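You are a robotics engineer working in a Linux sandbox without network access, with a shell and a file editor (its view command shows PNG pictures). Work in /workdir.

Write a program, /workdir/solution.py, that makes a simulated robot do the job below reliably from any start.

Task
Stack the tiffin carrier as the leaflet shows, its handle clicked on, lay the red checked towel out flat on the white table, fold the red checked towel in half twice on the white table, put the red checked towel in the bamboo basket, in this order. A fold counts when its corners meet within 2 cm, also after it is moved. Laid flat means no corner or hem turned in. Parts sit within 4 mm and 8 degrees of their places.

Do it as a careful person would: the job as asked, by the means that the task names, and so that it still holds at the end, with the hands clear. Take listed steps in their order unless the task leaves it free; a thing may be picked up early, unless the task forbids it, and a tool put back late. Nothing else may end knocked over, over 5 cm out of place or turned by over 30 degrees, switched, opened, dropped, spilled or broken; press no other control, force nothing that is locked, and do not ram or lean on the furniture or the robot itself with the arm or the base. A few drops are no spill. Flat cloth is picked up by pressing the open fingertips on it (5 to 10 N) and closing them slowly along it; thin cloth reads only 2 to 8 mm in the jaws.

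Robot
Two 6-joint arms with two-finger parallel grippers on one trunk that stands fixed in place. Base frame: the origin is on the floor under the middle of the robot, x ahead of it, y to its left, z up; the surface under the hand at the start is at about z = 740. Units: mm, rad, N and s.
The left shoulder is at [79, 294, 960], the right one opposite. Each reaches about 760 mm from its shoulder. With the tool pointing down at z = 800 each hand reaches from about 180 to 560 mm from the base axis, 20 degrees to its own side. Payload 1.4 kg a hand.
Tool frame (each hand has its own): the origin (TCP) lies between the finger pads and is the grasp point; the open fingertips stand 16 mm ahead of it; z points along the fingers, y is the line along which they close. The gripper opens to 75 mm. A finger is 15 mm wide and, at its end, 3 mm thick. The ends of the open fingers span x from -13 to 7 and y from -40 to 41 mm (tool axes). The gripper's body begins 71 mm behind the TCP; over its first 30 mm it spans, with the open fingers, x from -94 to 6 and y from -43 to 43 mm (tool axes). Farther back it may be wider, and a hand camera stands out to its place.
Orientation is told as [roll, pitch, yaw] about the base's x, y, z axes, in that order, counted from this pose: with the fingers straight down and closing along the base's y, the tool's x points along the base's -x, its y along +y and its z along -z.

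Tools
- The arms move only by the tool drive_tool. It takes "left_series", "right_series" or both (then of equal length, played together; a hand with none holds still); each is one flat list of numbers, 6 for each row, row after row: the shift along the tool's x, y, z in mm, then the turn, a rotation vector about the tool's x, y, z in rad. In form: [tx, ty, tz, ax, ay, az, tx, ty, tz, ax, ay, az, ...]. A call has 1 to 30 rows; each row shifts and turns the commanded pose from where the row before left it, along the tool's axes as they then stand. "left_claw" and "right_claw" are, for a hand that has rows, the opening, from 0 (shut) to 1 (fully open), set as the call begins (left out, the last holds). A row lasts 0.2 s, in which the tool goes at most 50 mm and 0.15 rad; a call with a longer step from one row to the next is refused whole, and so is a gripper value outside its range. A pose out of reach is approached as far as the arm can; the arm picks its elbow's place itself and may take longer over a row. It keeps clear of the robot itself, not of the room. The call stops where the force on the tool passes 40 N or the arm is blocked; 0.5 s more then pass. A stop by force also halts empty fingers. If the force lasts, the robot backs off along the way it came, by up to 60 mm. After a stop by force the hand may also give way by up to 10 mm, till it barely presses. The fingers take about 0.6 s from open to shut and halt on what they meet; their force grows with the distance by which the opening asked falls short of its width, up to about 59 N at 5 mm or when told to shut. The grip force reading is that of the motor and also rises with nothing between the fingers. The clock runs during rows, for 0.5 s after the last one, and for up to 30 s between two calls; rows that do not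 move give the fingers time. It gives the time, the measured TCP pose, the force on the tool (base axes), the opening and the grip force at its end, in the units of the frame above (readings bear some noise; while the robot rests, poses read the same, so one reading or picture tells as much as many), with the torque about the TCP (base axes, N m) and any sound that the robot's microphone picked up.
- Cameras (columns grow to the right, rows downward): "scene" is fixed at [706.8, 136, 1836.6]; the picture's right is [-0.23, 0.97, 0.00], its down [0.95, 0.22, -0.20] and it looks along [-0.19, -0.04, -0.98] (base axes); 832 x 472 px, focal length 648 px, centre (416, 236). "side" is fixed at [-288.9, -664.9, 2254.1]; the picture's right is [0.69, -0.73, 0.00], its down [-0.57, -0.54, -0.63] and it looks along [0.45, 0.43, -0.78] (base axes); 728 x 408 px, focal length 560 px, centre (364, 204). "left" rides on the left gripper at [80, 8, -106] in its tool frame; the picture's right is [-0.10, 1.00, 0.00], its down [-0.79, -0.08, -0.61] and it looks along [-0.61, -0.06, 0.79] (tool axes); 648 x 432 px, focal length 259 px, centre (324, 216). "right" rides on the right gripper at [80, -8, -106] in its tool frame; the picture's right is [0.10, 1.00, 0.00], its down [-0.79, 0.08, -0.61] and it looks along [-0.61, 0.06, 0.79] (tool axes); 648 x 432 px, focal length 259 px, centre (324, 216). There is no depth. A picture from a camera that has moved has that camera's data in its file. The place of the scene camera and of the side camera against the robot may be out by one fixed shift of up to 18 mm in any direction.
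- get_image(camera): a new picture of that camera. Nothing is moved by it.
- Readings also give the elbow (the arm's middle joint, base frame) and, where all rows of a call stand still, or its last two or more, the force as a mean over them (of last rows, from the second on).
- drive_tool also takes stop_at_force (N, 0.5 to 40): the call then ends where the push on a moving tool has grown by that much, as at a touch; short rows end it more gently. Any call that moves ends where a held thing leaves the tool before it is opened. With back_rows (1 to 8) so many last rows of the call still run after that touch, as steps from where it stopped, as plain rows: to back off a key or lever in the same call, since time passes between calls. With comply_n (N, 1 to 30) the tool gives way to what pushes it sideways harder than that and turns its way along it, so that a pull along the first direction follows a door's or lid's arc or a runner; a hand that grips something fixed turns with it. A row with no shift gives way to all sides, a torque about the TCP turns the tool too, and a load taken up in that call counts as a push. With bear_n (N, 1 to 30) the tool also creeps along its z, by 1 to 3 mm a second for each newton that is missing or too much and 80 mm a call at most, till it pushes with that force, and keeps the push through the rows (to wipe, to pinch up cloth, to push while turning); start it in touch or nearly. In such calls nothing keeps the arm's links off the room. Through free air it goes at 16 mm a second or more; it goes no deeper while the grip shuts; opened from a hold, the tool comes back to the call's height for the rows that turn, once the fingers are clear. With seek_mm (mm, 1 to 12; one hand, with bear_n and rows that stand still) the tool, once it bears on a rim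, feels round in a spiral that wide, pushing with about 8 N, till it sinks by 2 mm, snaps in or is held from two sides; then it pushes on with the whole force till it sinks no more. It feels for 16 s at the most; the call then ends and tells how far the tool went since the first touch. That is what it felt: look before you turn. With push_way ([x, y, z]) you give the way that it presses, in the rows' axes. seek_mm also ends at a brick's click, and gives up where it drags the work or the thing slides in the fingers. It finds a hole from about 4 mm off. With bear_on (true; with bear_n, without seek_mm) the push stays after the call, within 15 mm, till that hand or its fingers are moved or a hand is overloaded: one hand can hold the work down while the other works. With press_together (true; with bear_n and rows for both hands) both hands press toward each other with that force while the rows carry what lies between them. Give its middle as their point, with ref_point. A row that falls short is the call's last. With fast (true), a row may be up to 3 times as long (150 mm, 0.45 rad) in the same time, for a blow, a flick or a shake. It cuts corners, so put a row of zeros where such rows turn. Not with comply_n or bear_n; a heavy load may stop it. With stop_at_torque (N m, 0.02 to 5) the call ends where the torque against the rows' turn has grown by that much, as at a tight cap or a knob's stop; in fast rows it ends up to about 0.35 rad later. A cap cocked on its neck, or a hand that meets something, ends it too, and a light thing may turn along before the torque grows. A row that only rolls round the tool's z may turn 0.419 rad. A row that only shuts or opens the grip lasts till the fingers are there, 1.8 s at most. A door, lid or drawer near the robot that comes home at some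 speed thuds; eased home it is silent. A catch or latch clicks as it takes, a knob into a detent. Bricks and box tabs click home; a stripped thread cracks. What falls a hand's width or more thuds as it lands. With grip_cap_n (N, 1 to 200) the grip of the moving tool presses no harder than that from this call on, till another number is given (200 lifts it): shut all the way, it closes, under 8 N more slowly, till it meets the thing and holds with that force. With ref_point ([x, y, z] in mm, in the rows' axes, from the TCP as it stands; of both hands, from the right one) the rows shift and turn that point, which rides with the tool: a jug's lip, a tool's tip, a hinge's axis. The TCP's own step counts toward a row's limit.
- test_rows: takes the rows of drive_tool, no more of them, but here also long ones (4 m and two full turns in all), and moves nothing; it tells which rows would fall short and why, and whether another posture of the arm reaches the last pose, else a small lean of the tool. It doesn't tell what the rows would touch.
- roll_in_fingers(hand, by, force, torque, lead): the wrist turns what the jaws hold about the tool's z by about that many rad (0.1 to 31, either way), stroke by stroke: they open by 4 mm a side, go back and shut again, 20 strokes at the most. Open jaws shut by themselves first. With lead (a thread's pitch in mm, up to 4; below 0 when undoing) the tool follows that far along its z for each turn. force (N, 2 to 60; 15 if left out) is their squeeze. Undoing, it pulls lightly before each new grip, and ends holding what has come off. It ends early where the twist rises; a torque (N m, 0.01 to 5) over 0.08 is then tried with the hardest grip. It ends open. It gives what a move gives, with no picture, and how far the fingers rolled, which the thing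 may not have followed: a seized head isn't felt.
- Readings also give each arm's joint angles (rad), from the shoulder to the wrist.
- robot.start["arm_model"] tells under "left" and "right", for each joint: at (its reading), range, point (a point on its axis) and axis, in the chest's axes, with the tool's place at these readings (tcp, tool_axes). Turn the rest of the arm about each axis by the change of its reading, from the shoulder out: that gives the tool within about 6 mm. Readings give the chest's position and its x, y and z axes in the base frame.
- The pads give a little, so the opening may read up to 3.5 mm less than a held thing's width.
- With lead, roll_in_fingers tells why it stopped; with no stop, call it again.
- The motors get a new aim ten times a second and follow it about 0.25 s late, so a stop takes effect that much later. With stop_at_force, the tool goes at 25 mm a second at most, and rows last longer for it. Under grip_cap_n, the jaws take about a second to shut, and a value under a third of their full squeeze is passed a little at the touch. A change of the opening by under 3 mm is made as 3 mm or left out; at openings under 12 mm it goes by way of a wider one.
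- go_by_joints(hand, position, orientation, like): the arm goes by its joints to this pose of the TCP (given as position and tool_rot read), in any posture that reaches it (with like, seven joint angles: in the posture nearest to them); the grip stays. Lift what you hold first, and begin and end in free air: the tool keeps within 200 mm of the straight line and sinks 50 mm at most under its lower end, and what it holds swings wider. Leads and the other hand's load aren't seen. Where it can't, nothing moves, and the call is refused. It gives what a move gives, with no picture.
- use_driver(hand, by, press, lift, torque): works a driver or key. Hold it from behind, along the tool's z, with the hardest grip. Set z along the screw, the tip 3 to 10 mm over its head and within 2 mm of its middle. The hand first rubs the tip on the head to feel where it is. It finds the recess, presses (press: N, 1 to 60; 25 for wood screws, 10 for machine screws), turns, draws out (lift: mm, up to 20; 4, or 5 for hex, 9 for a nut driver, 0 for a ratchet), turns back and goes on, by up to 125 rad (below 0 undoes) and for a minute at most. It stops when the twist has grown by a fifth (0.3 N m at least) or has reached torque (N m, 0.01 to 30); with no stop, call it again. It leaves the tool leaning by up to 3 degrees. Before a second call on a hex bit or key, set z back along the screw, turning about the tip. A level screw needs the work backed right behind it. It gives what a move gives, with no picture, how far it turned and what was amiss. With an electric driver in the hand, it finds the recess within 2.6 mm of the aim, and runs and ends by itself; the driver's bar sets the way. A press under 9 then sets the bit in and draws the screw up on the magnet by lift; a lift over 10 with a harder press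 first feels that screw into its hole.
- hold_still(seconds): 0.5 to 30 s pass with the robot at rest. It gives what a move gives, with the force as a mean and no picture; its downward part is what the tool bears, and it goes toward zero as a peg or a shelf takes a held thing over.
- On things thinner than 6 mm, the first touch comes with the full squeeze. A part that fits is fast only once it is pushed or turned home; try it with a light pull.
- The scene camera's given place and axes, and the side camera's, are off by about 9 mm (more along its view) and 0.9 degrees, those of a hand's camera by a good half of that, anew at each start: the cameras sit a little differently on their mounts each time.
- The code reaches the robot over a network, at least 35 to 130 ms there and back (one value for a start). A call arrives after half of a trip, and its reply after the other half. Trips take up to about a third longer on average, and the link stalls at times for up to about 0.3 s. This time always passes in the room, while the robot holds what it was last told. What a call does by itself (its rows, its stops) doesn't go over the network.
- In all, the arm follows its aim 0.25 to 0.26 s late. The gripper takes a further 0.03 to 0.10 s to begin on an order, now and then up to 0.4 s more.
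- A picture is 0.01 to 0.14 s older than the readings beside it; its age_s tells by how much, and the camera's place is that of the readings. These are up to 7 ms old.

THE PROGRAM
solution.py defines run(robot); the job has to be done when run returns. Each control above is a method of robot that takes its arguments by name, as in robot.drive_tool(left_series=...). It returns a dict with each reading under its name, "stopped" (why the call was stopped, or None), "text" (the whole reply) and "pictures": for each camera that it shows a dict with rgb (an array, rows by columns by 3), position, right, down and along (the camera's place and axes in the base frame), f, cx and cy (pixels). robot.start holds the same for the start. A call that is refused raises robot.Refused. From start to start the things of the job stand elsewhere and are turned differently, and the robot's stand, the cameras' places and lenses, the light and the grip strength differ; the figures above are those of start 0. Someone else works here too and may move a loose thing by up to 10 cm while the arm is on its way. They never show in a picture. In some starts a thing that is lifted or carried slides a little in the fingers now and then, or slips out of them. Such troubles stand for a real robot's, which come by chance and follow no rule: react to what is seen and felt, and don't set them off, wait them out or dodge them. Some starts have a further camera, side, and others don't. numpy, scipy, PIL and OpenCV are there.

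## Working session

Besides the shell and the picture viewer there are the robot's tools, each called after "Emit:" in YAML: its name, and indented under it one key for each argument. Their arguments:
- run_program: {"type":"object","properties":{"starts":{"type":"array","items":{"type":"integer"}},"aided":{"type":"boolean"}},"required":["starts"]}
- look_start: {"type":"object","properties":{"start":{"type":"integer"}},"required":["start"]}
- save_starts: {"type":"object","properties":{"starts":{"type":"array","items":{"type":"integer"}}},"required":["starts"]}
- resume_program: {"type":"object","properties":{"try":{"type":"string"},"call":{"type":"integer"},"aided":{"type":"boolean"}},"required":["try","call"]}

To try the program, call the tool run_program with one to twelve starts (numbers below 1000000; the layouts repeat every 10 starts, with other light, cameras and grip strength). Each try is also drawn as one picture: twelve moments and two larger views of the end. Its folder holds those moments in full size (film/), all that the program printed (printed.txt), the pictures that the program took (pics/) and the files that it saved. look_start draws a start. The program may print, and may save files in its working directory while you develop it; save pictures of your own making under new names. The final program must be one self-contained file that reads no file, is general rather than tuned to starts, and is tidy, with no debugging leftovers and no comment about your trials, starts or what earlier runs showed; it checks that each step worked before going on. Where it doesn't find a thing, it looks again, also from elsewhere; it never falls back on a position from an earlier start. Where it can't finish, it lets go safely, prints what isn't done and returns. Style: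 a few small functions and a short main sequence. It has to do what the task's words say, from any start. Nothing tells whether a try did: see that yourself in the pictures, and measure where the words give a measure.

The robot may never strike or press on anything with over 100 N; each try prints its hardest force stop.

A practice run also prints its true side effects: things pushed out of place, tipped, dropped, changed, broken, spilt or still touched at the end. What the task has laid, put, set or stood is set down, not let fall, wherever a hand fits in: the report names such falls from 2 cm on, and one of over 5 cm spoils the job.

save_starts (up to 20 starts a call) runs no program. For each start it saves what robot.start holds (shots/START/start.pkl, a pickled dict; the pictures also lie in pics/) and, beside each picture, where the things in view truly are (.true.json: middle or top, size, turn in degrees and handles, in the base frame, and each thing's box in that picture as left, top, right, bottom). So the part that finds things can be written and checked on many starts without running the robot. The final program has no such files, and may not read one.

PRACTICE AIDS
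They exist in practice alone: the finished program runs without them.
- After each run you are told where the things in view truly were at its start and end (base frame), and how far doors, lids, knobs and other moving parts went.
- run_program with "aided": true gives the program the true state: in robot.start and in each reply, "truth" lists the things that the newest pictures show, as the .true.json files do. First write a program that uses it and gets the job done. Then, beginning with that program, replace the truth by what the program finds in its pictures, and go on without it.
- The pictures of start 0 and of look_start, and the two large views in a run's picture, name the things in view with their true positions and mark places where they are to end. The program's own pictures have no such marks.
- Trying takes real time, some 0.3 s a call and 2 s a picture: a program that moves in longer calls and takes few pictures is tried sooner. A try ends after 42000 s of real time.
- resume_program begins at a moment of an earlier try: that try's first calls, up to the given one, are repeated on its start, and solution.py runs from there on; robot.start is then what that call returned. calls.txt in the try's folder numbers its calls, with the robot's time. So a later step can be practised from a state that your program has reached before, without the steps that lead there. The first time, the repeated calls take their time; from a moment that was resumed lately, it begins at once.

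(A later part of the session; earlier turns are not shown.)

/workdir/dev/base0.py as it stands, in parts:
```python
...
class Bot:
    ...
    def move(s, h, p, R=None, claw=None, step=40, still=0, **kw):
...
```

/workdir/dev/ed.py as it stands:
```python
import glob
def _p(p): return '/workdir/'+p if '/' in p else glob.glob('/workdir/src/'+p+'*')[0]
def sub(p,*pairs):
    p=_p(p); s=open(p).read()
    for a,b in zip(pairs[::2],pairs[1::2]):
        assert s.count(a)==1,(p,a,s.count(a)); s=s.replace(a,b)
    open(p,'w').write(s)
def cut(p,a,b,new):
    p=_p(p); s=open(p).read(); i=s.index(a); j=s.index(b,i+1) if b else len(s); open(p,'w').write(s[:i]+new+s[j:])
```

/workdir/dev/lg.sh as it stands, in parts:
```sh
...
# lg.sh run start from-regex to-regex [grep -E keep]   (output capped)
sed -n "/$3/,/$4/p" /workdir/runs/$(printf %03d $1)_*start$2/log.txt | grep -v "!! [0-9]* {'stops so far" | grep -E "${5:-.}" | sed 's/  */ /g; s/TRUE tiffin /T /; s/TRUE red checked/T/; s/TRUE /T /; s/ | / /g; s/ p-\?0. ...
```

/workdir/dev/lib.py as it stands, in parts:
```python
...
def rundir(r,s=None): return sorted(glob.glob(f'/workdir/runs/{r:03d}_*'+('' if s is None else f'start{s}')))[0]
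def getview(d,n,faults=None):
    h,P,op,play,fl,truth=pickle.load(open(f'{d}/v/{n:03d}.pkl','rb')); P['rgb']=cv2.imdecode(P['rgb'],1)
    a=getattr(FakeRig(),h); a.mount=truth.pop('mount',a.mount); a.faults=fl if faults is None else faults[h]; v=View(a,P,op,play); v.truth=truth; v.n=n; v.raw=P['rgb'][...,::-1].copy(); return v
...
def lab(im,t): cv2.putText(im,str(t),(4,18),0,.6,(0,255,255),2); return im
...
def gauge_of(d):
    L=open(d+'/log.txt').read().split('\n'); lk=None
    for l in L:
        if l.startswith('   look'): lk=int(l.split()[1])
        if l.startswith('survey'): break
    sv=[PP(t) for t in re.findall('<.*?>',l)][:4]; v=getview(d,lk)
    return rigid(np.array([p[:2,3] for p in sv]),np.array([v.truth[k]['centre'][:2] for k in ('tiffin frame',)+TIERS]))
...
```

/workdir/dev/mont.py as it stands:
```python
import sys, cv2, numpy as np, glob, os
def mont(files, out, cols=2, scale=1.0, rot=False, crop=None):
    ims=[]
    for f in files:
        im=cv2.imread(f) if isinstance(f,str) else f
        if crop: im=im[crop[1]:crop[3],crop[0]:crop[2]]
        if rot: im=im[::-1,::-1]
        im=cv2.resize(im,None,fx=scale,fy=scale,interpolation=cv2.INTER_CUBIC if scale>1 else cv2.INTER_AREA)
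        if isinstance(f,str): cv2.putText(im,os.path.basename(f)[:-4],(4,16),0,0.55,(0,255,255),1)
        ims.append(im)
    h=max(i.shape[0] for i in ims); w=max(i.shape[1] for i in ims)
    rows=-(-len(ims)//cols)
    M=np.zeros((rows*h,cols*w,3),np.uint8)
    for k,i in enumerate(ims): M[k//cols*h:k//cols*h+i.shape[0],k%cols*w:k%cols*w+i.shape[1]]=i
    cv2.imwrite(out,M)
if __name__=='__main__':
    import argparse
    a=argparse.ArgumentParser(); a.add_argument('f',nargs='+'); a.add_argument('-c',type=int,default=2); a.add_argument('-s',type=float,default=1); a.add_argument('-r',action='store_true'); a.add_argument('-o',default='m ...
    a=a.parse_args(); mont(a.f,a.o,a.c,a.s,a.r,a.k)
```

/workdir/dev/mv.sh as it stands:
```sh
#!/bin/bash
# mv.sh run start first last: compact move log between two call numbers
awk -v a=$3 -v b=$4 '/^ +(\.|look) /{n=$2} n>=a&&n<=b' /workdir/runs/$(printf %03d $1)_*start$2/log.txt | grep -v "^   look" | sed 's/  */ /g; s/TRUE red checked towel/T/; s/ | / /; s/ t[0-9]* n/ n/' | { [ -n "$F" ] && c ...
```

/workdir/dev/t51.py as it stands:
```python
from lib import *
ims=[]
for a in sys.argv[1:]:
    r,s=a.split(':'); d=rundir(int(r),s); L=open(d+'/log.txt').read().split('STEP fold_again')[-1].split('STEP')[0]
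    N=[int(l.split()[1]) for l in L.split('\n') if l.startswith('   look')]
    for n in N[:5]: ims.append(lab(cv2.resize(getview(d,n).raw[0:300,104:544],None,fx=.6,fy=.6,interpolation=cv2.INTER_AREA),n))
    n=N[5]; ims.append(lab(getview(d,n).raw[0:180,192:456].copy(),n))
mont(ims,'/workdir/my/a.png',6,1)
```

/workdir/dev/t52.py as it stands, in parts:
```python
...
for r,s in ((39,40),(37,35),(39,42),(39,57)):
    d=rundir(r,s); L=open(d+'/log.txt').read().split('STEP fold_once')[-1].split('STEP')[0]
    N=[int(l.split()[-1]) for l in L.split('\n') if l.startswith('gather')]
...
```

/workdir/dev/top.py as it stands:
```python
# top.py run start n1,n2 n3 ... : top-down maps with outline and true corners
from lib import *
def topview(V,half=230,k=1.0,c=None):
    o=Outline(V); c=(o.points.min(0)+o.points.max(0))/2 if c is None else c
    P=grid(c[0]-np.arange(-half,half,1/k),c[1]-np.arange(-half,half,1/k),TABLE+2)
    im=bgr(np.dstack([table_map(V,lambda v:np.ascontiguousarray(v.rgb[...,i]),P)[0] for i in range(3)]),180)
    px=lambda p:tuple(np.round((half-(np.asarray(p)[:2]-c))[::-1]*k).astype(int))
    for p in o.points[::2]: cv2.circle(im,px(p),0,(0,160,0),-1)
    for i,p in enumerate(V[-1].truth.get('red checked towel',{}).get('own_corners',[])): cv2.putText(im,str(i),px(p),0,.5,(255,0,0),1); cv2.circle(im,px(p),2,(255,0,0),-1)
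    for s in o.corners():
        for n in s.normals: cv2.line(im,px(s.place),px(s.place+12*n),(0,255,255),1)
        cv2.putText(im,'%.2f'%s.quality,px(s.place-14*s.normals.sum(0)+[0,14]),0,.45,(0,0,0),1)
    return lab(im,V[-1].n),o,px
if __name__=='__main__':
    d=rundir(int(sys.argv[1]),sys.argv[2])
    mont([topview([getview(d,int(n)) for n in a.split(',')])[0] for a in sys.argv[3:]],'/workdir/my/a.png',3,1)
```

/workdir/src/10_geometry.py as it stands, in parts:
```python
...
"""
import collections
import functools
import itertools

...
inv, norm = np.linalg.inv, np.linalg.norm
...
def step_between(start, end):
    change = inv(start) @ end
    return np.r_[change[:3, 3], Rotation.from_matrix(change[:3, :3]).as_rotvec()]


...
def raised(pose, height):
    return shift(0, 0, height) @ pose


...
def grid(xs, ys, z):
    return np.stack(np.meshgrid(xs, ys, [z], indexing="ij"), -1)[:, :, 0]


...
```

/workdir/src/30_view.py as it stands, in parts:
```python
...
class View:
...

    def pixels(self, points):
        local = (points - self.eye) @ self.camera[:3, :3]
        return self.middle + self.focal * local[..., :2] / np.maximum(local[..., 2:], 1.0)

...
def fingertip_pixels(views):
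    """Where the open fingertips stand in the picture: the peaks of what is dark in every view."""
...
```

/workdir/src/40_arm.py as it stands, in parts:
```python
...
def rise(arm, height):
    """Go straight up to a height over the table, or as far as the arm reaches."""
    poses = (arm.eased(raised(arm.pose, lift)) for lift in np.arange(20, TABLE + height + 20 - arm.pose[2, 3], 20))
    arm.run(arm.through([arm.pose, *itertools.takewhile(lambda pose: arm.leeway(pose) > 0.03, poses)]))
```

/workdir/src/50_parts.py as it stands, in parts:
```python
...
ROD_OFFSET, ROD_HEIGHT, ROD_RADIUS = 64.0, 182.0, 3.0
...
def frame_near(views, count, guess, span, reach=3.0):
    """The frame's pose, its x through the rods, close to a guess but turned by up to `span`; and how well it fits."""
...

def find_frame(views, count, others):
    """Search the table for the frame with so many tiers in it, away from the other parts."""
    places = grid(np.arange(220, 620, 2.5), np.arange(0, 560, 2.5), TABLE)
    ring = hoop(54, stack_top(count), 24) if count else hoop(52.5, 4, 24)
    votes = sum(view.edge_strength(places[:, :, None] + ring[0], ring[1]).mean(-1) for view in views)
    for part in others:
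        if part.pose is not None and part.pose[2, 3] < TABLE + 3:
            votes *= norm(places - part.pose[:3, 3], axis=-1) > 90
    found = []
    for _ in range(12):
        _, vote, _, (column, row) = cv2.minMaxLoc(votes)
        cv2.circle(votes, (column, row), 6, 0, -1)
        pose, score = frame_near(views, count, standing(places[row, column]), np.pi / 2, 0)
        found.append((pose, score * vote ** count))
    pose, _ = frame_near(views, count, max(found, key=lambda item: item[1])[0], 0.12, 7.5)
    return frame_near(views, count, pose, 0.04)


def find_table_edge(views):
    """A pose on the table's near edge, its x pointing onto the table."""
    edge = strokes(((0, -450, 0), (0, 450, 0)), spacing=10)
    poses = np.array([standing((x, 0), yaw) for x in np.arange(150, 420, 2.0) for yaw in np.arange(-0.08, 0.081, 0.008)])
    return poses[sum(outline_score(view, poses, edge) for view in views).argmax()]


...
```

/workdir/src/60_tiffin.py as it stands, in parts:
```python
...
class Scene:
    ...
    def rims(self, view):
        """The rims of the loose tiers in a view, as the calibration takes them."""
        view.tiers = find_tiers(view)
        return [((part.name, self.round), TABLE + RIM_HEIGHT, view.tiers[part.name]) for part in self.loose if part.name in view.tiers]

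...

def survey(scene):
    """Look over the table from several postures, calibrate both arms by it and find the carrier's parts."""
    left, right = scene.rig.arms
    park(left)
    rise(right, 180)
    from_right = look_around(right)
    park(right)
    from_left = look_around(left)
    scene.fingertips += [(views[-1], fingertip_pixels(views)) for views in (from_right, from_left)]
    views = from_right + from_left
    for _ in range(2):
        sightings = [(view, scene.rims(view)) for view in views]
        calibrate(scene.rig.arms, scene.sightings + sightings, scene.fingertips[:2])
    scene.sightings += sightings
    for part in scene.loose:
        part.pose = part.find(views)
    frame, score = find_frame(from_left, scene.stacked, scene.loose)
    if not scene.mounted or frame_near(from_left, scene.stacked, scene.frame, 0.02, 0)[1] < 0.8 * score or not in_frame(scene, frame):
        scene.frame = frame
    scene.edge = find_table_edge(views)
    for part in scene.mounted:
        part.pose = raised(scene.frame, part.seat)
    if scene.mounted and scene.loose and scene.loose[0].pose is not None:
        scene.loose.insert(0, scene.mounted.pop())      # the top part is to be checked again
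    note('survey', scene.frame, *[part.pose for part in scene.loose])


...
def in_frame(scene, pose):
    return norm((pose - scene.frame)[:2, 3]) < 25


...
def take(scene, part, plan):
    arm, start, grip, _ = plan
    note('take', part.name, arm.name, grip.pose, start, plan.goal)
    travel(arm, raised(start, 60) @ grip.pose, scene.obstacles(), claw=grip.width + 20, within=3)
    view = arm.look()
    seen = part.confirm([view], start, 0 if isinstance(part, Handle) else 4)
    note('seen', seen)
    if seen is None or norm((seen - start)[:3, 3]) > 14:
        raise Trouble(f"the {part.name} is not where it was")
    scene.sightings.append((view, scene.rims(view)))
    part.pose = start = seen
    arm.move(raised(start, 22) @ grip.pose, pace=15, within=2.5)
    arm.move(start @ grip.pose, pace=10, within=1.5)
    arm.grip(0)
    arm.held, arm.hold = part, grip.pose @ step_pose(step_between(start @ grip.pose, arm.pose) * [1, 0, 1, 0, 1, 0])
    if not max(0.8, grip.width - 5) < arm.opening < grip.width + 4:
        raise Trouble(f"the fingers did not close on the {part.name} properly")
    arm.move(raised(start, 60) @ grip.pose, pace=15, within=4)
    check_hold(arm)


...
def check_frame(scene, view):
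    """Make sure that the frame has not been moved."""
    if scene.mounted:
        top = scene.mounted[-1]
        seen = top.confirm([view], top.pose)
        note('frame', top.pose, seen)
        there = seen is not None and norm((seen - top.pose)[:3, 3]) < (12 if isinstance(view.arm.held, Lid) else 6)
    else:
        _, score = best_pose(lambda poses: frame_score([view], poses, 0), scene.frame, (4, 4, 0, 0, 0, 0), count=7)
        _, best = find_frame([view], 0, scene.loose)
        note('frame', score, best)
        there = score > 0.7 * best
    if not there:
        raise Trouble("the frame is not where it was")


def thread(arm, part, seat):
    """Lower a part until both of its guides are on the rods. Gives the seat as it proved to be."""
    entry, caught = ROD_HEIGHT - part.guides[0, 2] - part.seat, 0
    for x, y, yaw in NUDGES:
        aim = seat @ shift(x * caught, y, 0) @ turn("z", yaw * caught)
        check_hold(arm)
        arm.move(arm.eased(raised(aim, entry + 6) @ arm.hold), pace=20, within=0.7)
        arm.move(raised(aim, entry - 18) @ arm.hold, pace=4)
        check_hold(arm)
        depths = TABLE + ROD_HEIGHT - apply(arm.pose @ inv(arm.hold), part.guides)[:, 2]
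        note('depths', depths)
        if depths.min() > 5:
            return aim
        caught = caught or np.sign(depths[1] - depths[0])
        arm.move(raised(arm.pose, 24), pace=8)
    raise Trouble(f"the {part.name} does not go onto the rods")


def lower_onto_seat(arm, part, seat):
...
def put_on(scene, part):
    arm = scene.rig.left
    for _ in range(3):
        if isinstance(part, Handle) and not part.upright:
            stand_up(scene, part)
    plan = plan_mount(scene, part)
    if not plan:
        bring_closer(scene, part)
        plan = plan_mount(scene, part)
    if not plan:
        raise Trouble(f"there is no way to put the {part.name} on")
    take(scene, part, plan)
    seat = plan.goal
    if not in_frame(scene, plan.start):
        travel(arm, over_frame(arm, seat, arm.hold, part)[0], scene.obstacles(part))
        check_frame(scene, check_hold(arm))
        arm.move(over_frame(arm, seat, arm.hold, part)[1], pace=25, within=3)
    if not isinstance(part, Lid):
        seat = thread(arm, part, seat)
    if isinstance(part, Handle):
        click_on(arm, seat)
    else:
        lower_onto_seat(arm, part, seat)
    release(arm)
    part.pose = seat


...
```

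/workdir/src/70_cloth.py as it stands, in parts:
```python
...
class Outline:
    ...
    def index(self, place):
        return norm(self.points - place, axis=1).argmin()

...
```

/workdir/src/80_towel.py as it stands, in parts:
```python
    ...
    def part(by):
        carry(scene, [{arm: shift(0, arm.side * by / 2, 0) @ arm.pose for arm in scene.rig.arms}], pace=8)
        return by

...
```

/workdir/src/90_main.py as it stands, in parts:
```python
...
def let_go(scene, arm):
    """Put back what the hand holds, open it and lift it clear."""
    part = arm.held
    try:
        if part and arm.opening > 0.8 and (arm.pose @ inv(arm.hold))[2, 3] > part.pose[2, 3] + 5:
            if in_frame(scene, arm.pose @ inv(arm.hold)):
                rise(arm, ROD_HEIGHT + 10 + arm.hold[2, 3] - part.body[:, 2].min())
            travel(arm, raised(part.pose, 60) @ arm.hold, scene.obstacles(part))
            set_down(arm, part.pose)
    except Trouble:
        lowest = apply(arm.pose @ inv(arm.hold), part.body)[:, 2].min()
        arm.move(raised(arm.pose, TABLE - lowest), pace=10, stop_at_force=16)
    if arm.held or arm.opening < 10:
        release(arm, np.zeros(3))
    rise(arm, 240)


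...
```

```bash
cd /workdir/dev; python3 - <<'E'
from ed import *
sub('10_geo','import collections\n','import collections\nimport copy\n')
sub('30_view','''    def pixels(self, points):''','''    def bare(self):
        """A light copy, without the picture."""
        view = copy.copy(self)
        view.rgb = view.clear = view.shade = view.slope = None
        return view

    def pixels(self, points):''')
sub('50_parts','def find_frame(views, count, others):','def find_frame(views, count, others, edge):','places = grid(np.arange(220, 620, 2.5),','places = grid(np.arange(edge[0, 3] + 20, 620, 2.5),')
sub('60_tiffin','[(views[-1], fingertip_pixels(views))','[(views[-1].bare(), fingertip_pixels(views))',
'    scene.sightings += sightings\n','    scene.sightings += [(view.bare(), rims) for view, rims in sightings]\n',
'scene.sightings.append((view, scene.rims(view)))','scene.sightings.append((view.bare(), scene.rims(view)))',
'''    frame, score = find_frame(from_left, scene.stacked, scene.loose)
    if not scene.mounted or frame_near(from_left, scene.stacked, scene.frame, 0.02, 0)[1] < 0.8 * score or not in_frame(scene, frame):
        scene.frame = frame
    scene.edge = find_table_edge(views)
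''','''    scene.edge = find_table_edge(views)
    scene.frame = locate_frame(scene, from_left)
''','''def survey(scene):''','''def locate_frame(scene, views):
    """Where the frame stands now. Once a tier is in it, it is known by that tier."""
    if not scene.mounted and scene.frame is not None and scene.loose[0].pose is not None and in_frame(scene, scene.loose[0].pose):
        return frame_near(views, 0, scene.loose[0].pose, np.pi / 2)[0]
    frame, score = find_frame(views, scene.stacked, scene.loose, scene.edge)
    unmoved = scene.mounted and in_frame(scene, frame) and frame_near(views, scene.stacked, scene.frame, 0.02, 0)[1] > 0.8 * score
    return scene.frame if unmoved else frame


def survey(scene):''',
'find_frame([view], 0, scene.loose)','find_frame([view], 0, scene.loose, scene.edge)','there = score > 0.7 * best','there = score > max(0.7 * best, 0.16)',
'''    entry, caught = ROD_HEIGHT - part.guides[0, 2] - part.seat, 0''','''    entry, caught, hold = ROD_HEIGHT - part.guides[0, 2] - part.seat, 0, arm.hold''',
'''        arm.move(raised(arm.pose, 24), pace=8)
''','''        arm.move(raised(arm.pose, 24), pace=8)
        if norm(step_between(hold, arm.hold)[3:]) > 0.3:
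            break
''',
'''    if not in_frame(scene, plan.start):
        travel''','''    if in_frame(scene, plan.start):
        lift_off_rods(arm)
    else:
        travel''',
'''def thread(arm''','''def lift_off_rods(arm):
    rise(arm, ROD_HEIGHT + 10 + arm.hold[2, 3] - arm.held.body[:, 2].min())


def thread(arm''')
sub('90_main','rise(arm, ROD_HEIGHT + 10 + arm.hold[2, 3] - part.body[:, 2].min())','lift_off_rods(arm)')
E
cat > f2.py <<'E'
# f2.py run start...: fold statistics from truth
from lib import *
for s in sys.argv[2:]:
    d=rundir(int(sys.argv[1]),s); L=open(d+'/log.txt').read().split('\n'); out=[]; on=False; C=None
    for l in L:
        if 'TRUE red' in l: C=np.array(eval(l[l.index('(')+1:l.index(']]')+2])); top=l.split(',')[-1][:-1]
        if l.startswith('STEP fold_once') or l.startswith('resumed'): on=True
        if l.startswith('STEP lay_flat'): on=False
        if not on: continue
        if l.startswith('VARIANT'): out.append(l[8:])
        if l.startswith('gather'): out.append('g'+l.split()[-2][:-1])
        if l.startswith('walk'): out.append('w'+l.split()[1][:-1])
        if l.startswith('FOLD'):
            D=cdist(C[:,:2],C[:,:2]); w=l.split()
            out.append('[%s %s s%s top%s]'%(np.sort(np.sort(D,1)[:,1])[[0,3]].astype(int) if D.max()>250 else int(D.max()),w[2],w[4][:-1],top))
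        if l.startswith('STATE'): out.append('@'+l[6:])
        if l.startswith('TROUBLE'): out.append(l[8:50])
    print(s,*out)
E
python3 f2.py 41 51 60 72 52 55 56 74 53 59; python3 t51.py 41:51 41:72 41:60 41:59 41:53
```

```text
51 g2.3 g2.6 [[2 3] [166.6,334.3] s6.3 top755] @471 A g5.3 w3.0 [16 [169.9,162.7] s19.3 top758] @501 stopped in row 1 (left hand): the held thi
60 g2.6 g2.2 [[2 2] [168.9,332.6] s10.9 top757] @553 A g2.2 w2.6 [28 [178.0,167.5] s8.1 top765] @581 g3.3 the basket is not where it was (put_in_bas
72 g2.2 g2.5 [[ 2 10] [169.4,333.1] s5.5 top757] @475 A g3.2 w2.5 [11 [173.9,167.4] s3.7 top758] @503 stopped in row 1 (left hand): the held thi
52 g2.2 g2.2 [[21 43] [169.0,341.2] s11.5 top759] @463 B g6.2 w1.9 w1.9 [57 [179.6,172.5] s23.8 top772] @498 g3.7 the basket is not where it was (put_in_bas
55 g2.1 g2.1 [[3 6] [164.4,329.8] s6.3 top758] @511 B g3.1 w0.0 w0.0 the towel has slipped out (fold_again carr
56 g2.3 g2.3 [[2 5] [171.3,334.8] s4.9 top753] @470 C g5.2 w3.5 w3.5 w3.5 [124 [161.1,163.0] s16.6 top777] @516 g3.5 the basket is not where it was (put_in_bas
74 g2.4 g2.4 [[4 8] [166.6,333.2] s5.2 top756] @727 C g3.2 w3.6 w3.6 w3.6 [12 [169.7,169.5] s18.2 top759] @769 g3.2 the basket is not where it was (put_in_bas
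53 g2.4 g2.4 [[4 7] [168.1,343.2] s8.2 top756] @504 D g1.9 w0.0 the towel has slipped out (fold_again carr
59 g2.1 g2.6 [[1 4] [170.8,334.4] s4.9 top753] @488 D g4.4 w2.6 [15 [175.0,167.6] s3.4 top762] @519 g3.4 [41 [168.0,138.7] s13.2 top808] @551Traceback (most recent call last):
  File "/workdir/dev/t51.py", line 7, in <module>
    n=N[5]; ims.append(lab(getview(d,n).raw[0:180,192:456].copy(),n))
      ~^^^
IndexError: list index out of range
```

```bash
cd /workdir/dev; cat > t51.py <<'E'
from top import *
ims=[]; step=sys.argv[1]; K=int(sys.argv[2])
for a in sys.argv[3:]:
    r,s=a.split(':'); d=rundir(int(r),s); L=open(d+'/log.txt').read().split('STEP '+step)[-1].split('STEP')[0].split('\n')
    T=[[int(n) for n in l.split()[1].split(',')] for l in L if l.startswith('towel')]
    N=[int(l.split()[1]) for l in L if l.startswith('   look')]; N=[n for n in N if n not in sum(T,[])]
    if len(N)>K: N=N[:K-2]+N[-2:]
    row=[lab(cv2.resize(getview(d,n).raw[0:300,104:544],None,fx=.6,fy=.6,interpolation=cv2.INTER_AREA),'%s:%d'%(s,n)) for n in N]
    row+=[np.zeros((180,264,3),np.uint8)]*(K-len(row))
    row.append(topview([getview(d,n) for n in T[-1]],165,.8)[0][42:222].copy() if T else np.zeros((180,264,3),np.uint8)); ims+=row
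mont(ims,'/workdir/my/a.png',K+1,1)
E
python3 t51.py fold_again 6 41:51 41:72 41:60 41:59 41:53 41:55 41:74 41:56
```

```text
(no output)
```

View /workdir/my/a.png

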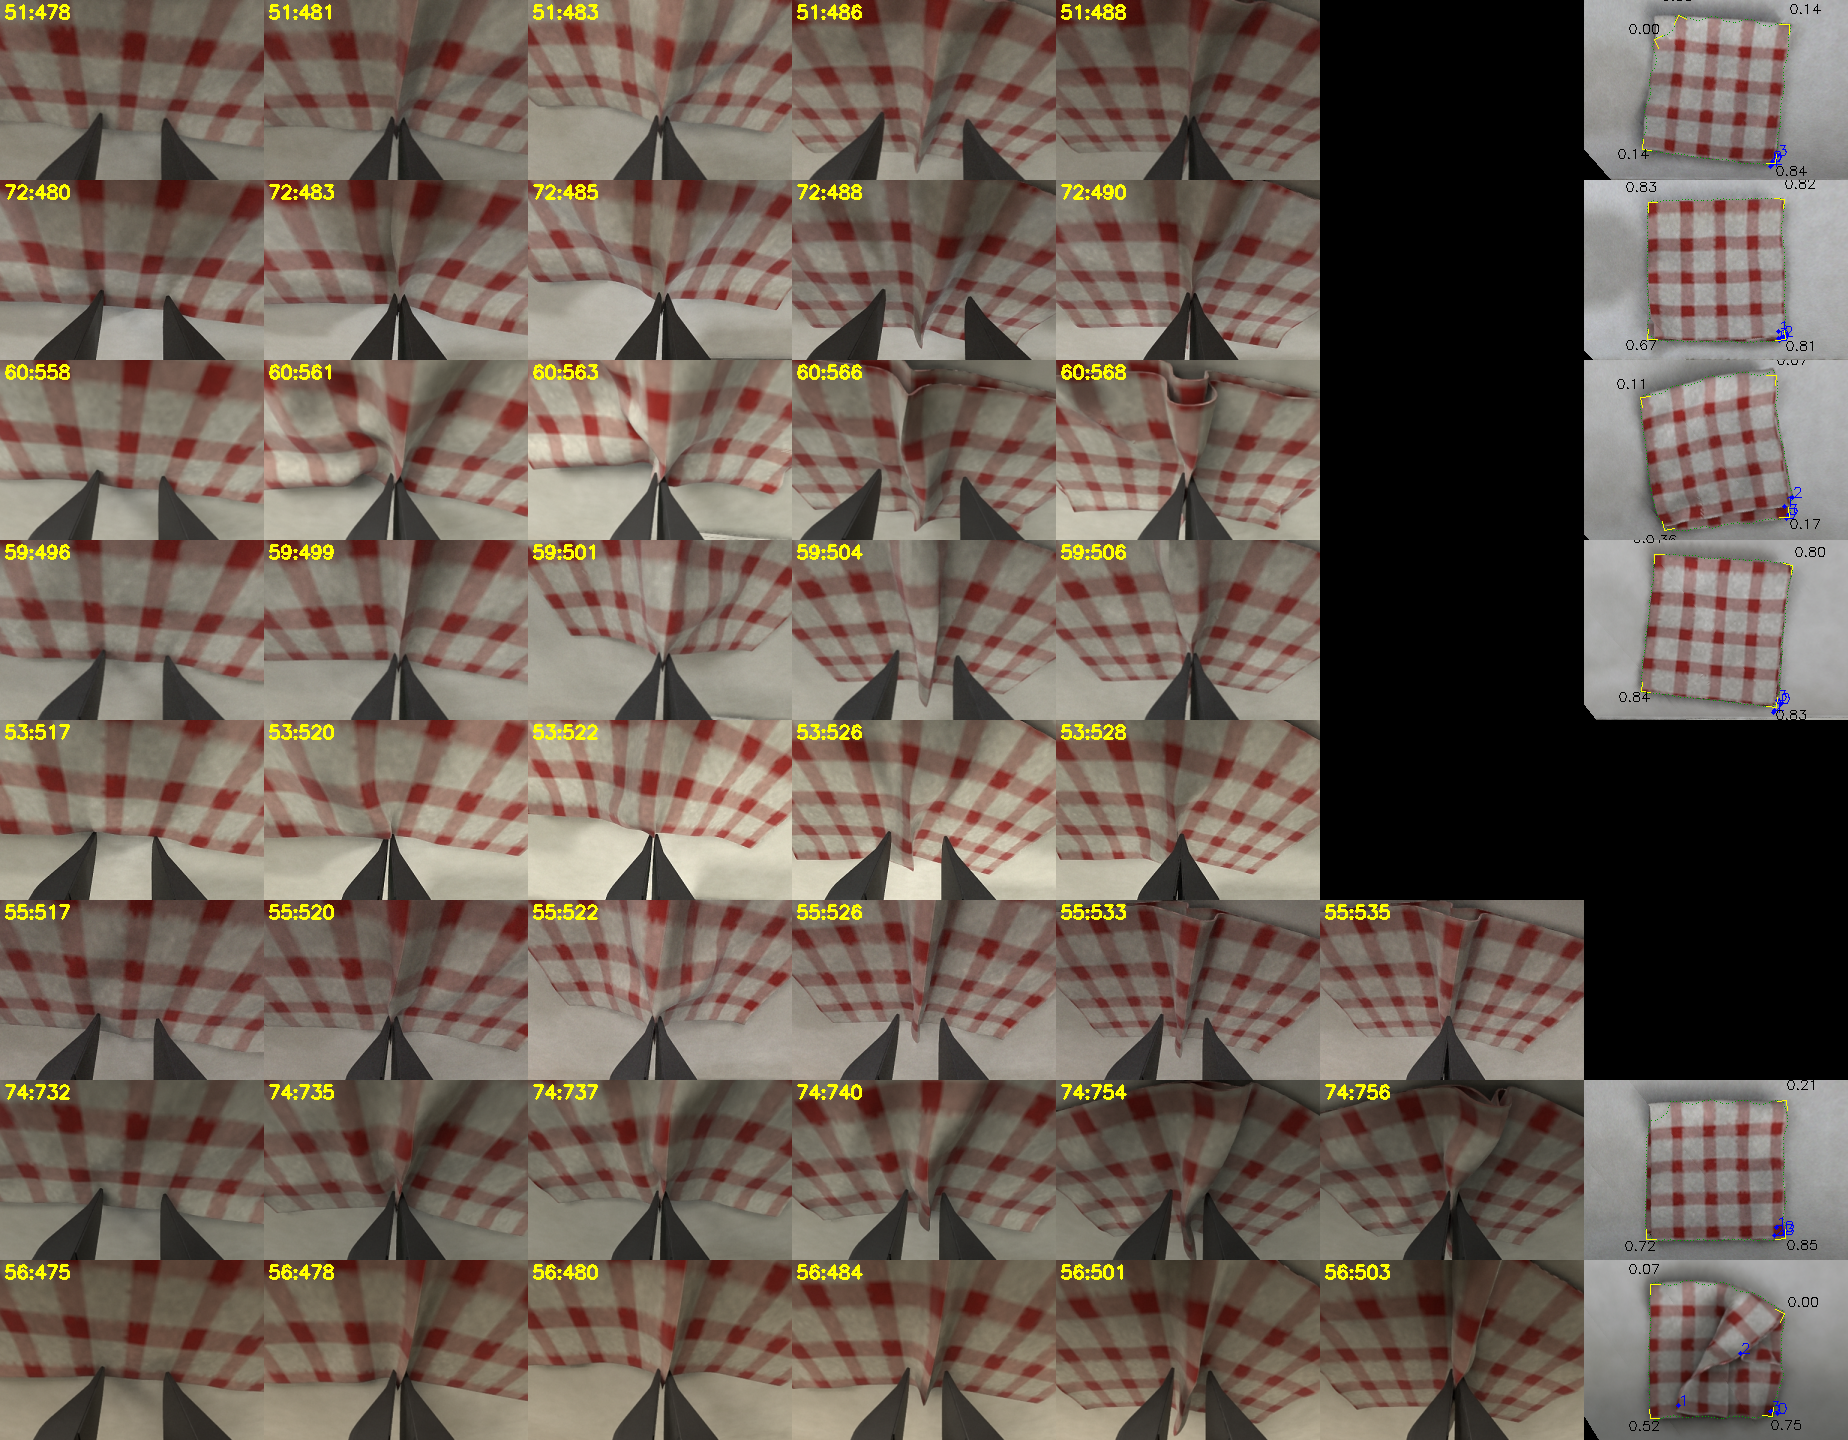

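```bash
cd /workdir/dev; echo 56; CAP=1700 ./mv.sh 41 56 503 511; echo; echo 52; n=463; CAP=1700 ./mv.sh 41 52 $((n-15)) $((n-5)); echo; echo 59; CAP=3800 ./mv.sh 41 59 520 549
```

```text
56
walk 3.50 503
 . 504 r n9 <332 -38 917 y-4 p-0 r-0> op 3.50
 T ([[298,-13,760],[319,7,763],[281,-37,767],[292,-32,758]],09,939)
 . 505 r n15 <193 1 924 y88 p-0 r-0> op 3.50
 T ([[194,-68,770],[164,-51,775],[238,-57,776],[227,-58,767]],09,946)
 . 506 r n21 <385 6 757 y90 p-0 r0> op 3.50
 T ([[261,-73,741],[269,52,762],[335,-27,741],[263,-65,741]],0.2,780)
 . 507 r n1 <386 7 755 y90 p-0 r-0> op 20.30
 T ([[260,-73,741],[269,52,762],[335,-27,741],[263,-65,741]],0.22,780)
 . 508 r n6 <384 6 858 y91 p-0 r0> op 20.30
 T ([[260,-73,741],[270,51,765],[335,-27,741],[263,-65,741]],0.23,778)
 . 509 r n6 <388 7 981 y91 p-8 r-8> op 20.30
 T ([[260,-73,741],[270,51,765],[335,-27,741],[263,-65,741]],0.23,777)
 . 510 r n16 <276 -394 986 y-24 p-0 r0> op 20.30
 . 511 l n10 <309 8 940 y-47 p-0 r0> op 0.00

52
 . 448 l n1 <467 44 738 y-90 p0 r-0> op 2.20
 T ([[631,75,741],[338,51,744],[360,-287,741],[652,-259,753]],0.9,763)
 . 449 l n4 <468 45 740 y-90 p0 r-0> op 2.20
gather left <469.5 38.9 759.0 y-90.1 p0.0 r0.0> 46.00 2.20 450
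 . 451 l n9 <488 56 921 y-75 p-9 r9> op 2.20
 . 451 r n9 <490 -245 926 y74 p-0 r-1> op 2.20
 T ([[508,61,755],[488,72,794],[477,-255,777],[498,-270,783]],0.1,944)
 . 452 l n11 <279 55 929 y-74 p-0 r1> op 2.20
 . 452 r n11 <275 -242 931 y74 p-0 r0> op 2.20
 T ([[296,66,765],[269,77,800],[270,-257,781],[290,-268,788]],0.1,948)
 . 453 l n22 <494 56 753 y-74 p-4 r3> op 2.20
 . 453 r n22 <496 -244 752 y74 p-0 r-0> op 2.20
 T ([[341,62,746],[381,80,744],[357,-255,742],[366,-274,741]],0.48,771)
 . 454 l n1 <494 56 753 y-74 p-4 r3> op 20.10
 . 454 r n1 <497 -245 752 y74 p0 r-0> op 20.10
 T ([[341,62,746],[381,80,744],[357,-255,742],[366,-274,741]],0.51,773)
 . 455 l n6 <493 57 854 y-74 p-5 r5> op 20.10
 . 455 r n6 <495 -245 855 y74 p0 r0> op 20.10
 T ([[341,62,746],[381,80,743],[357,-255,742],[366,-274,741]],0.52,759)
 . 456 l n6 <497 55 976 y-76 p-15 r14> op 20.10
 . 457 l n14 <277 399 984 y24 p-1 r-0> op 20.10
 . 458 r n7 <410 -91 941 y30 p-2 r-0> op 0.00

59
 . 520 l n13 <361 488 1000 y33 p-14 r0> op 0.00
basket 0.73 <468.0 462.0 740.0 y2.0 p0.0 r0.0>
 . 522 l n24 <514 -54 800 y-95 p-37 r-0> op 45.50
 . 523 l n3 <513 -56 759 y-96 p-37 r0> op 45.50
 . 524 l n3 <513 -56 746 y-96 p-36 r0> op 45.50
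 T ([[346,-129,744],[335,-121,745],[337,-122,746],[350,-125,741]],0.26,761)
 . 525 l n1 <513 -55 745 y-96 p-36 r0> op 45.50
 . 526 l n4 <512 -51 741 y-95 p-35 r-0> op 45.50
 T ([[346,-129,744],[336,-121,745],[337,-122,746],[350,-125,741]],0.27,760)
 . 528 l n1 <511 -51 742 y-95 p-36 r0> op 45.50
 . 529 l n1 <508 -50 741 y-95 p-36 r-0> op 34.30
 T ([[348,-129,744],[338,-121,745],[339,-122,746],[352,-125,741]],0.26,760)
 . 530 l n1 <508 -51 742 y-95 p-36 r0> op 34.30
 . 531 l n1 <504 -50 741 y-95 p-36 r-0> op 23.40
 T ([[350,-129,744],[339,-121,744],[341,-122,746],[354,-125,741]],0.26,760)
 . 532 l n1 <504 -50 742 y-96 p-36 r1> op 23.10
 . 533 l n1 <504 -49 741 y-96 p-36 r1> op 14.60
 T ([[350,-129,743],[340,-120,744],[342,-121,746],[355,-124,741]],0.26,761)
 . 534 l n1 <501 -49 742 y-96 p-36 r2> op 10.90
 T ([[349,-129,743],[339,-120,744],[340,-121,746],[353,-125,741]],0.26,761)
 . 535 l n1 <500 -48 742 y-96 p-36 r2> op 3.40
 T ([[349,-130,744],[338,-121,744],[340,-122,746],[353,-126,741]],0.25,764)
 . 536 l n4 <495 -49 746 y-95 p-36 r0> op 3.40
 T ([[344,-130,744],[333,-122,744],[335,-123,746],[348,-126,741]],0.25,766)
gather left <514.8 -48.6 762.8 y-95.7 p-36.7 r0.0> 46.00 3.40 537
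 . 538 l n11 <493 -47 931 y-95 p-16 r22> op 3.10
 T ([[506,-91,763],[498,-84,760],[490,-105,767],[508,-80,765]],07,953)
 . 539 l n30 <374 26 1040 y42 p-1 r-16> op 3.10
 T ([[380,7,868],[383,-2,870],[397,16,872],[368,1,875]],0.1,1069)
 . 540 l n28 <379 456 1022 y92 p-4 r-11> op 2.90
 T ([[393,456,850],[401,451,850],[394,474,853],[391,441,856]],0.1,1054)
 T ([[392,456,850],[400,451,850],[395,474,853],[390,441,856]],0.1,1055)
basket 0.31 <468.0 460.0 740.0 y2.0 p0.0 r0.0>
 . 542 l n5 <319 453 998 y92 p-2 r-4> op 2.90
 T ([[330,452,825],[339,448,825],[330,470,827],[330,436,833]],09,1030)
 . 543 l n27 <535 467 761 y92 p-1 r-2> op 2.90
 T ([[367,459,745],[377,445,747],[379,486,745],[372,447,754]],0.19,809)
 . 544 l n1 <535 467 760 y92 p-1 r-2> op 20.00
 T ([[366,460,745],[377,445,746],[379,486,745],[371,447,752]],0.2,814)
 . 545 l n6 <536 467 861 y92 p-1 r-4> op 20.00
 T ([[367,460,745],[377,445,746],[379,486,745],[371,447,753]],0.21,808)
 . 546 l n10 <436 439 943 y21 p-5 r-0> op 0.00
 . 548 l n2 <485 457 937 y21 p-14 r-0> op 0.00
```

```bash
cd /workdir/dev; python3 t51.py put_in_basket 4 41:59 41:74 41:60 41:72
```

```text
(no output)
```

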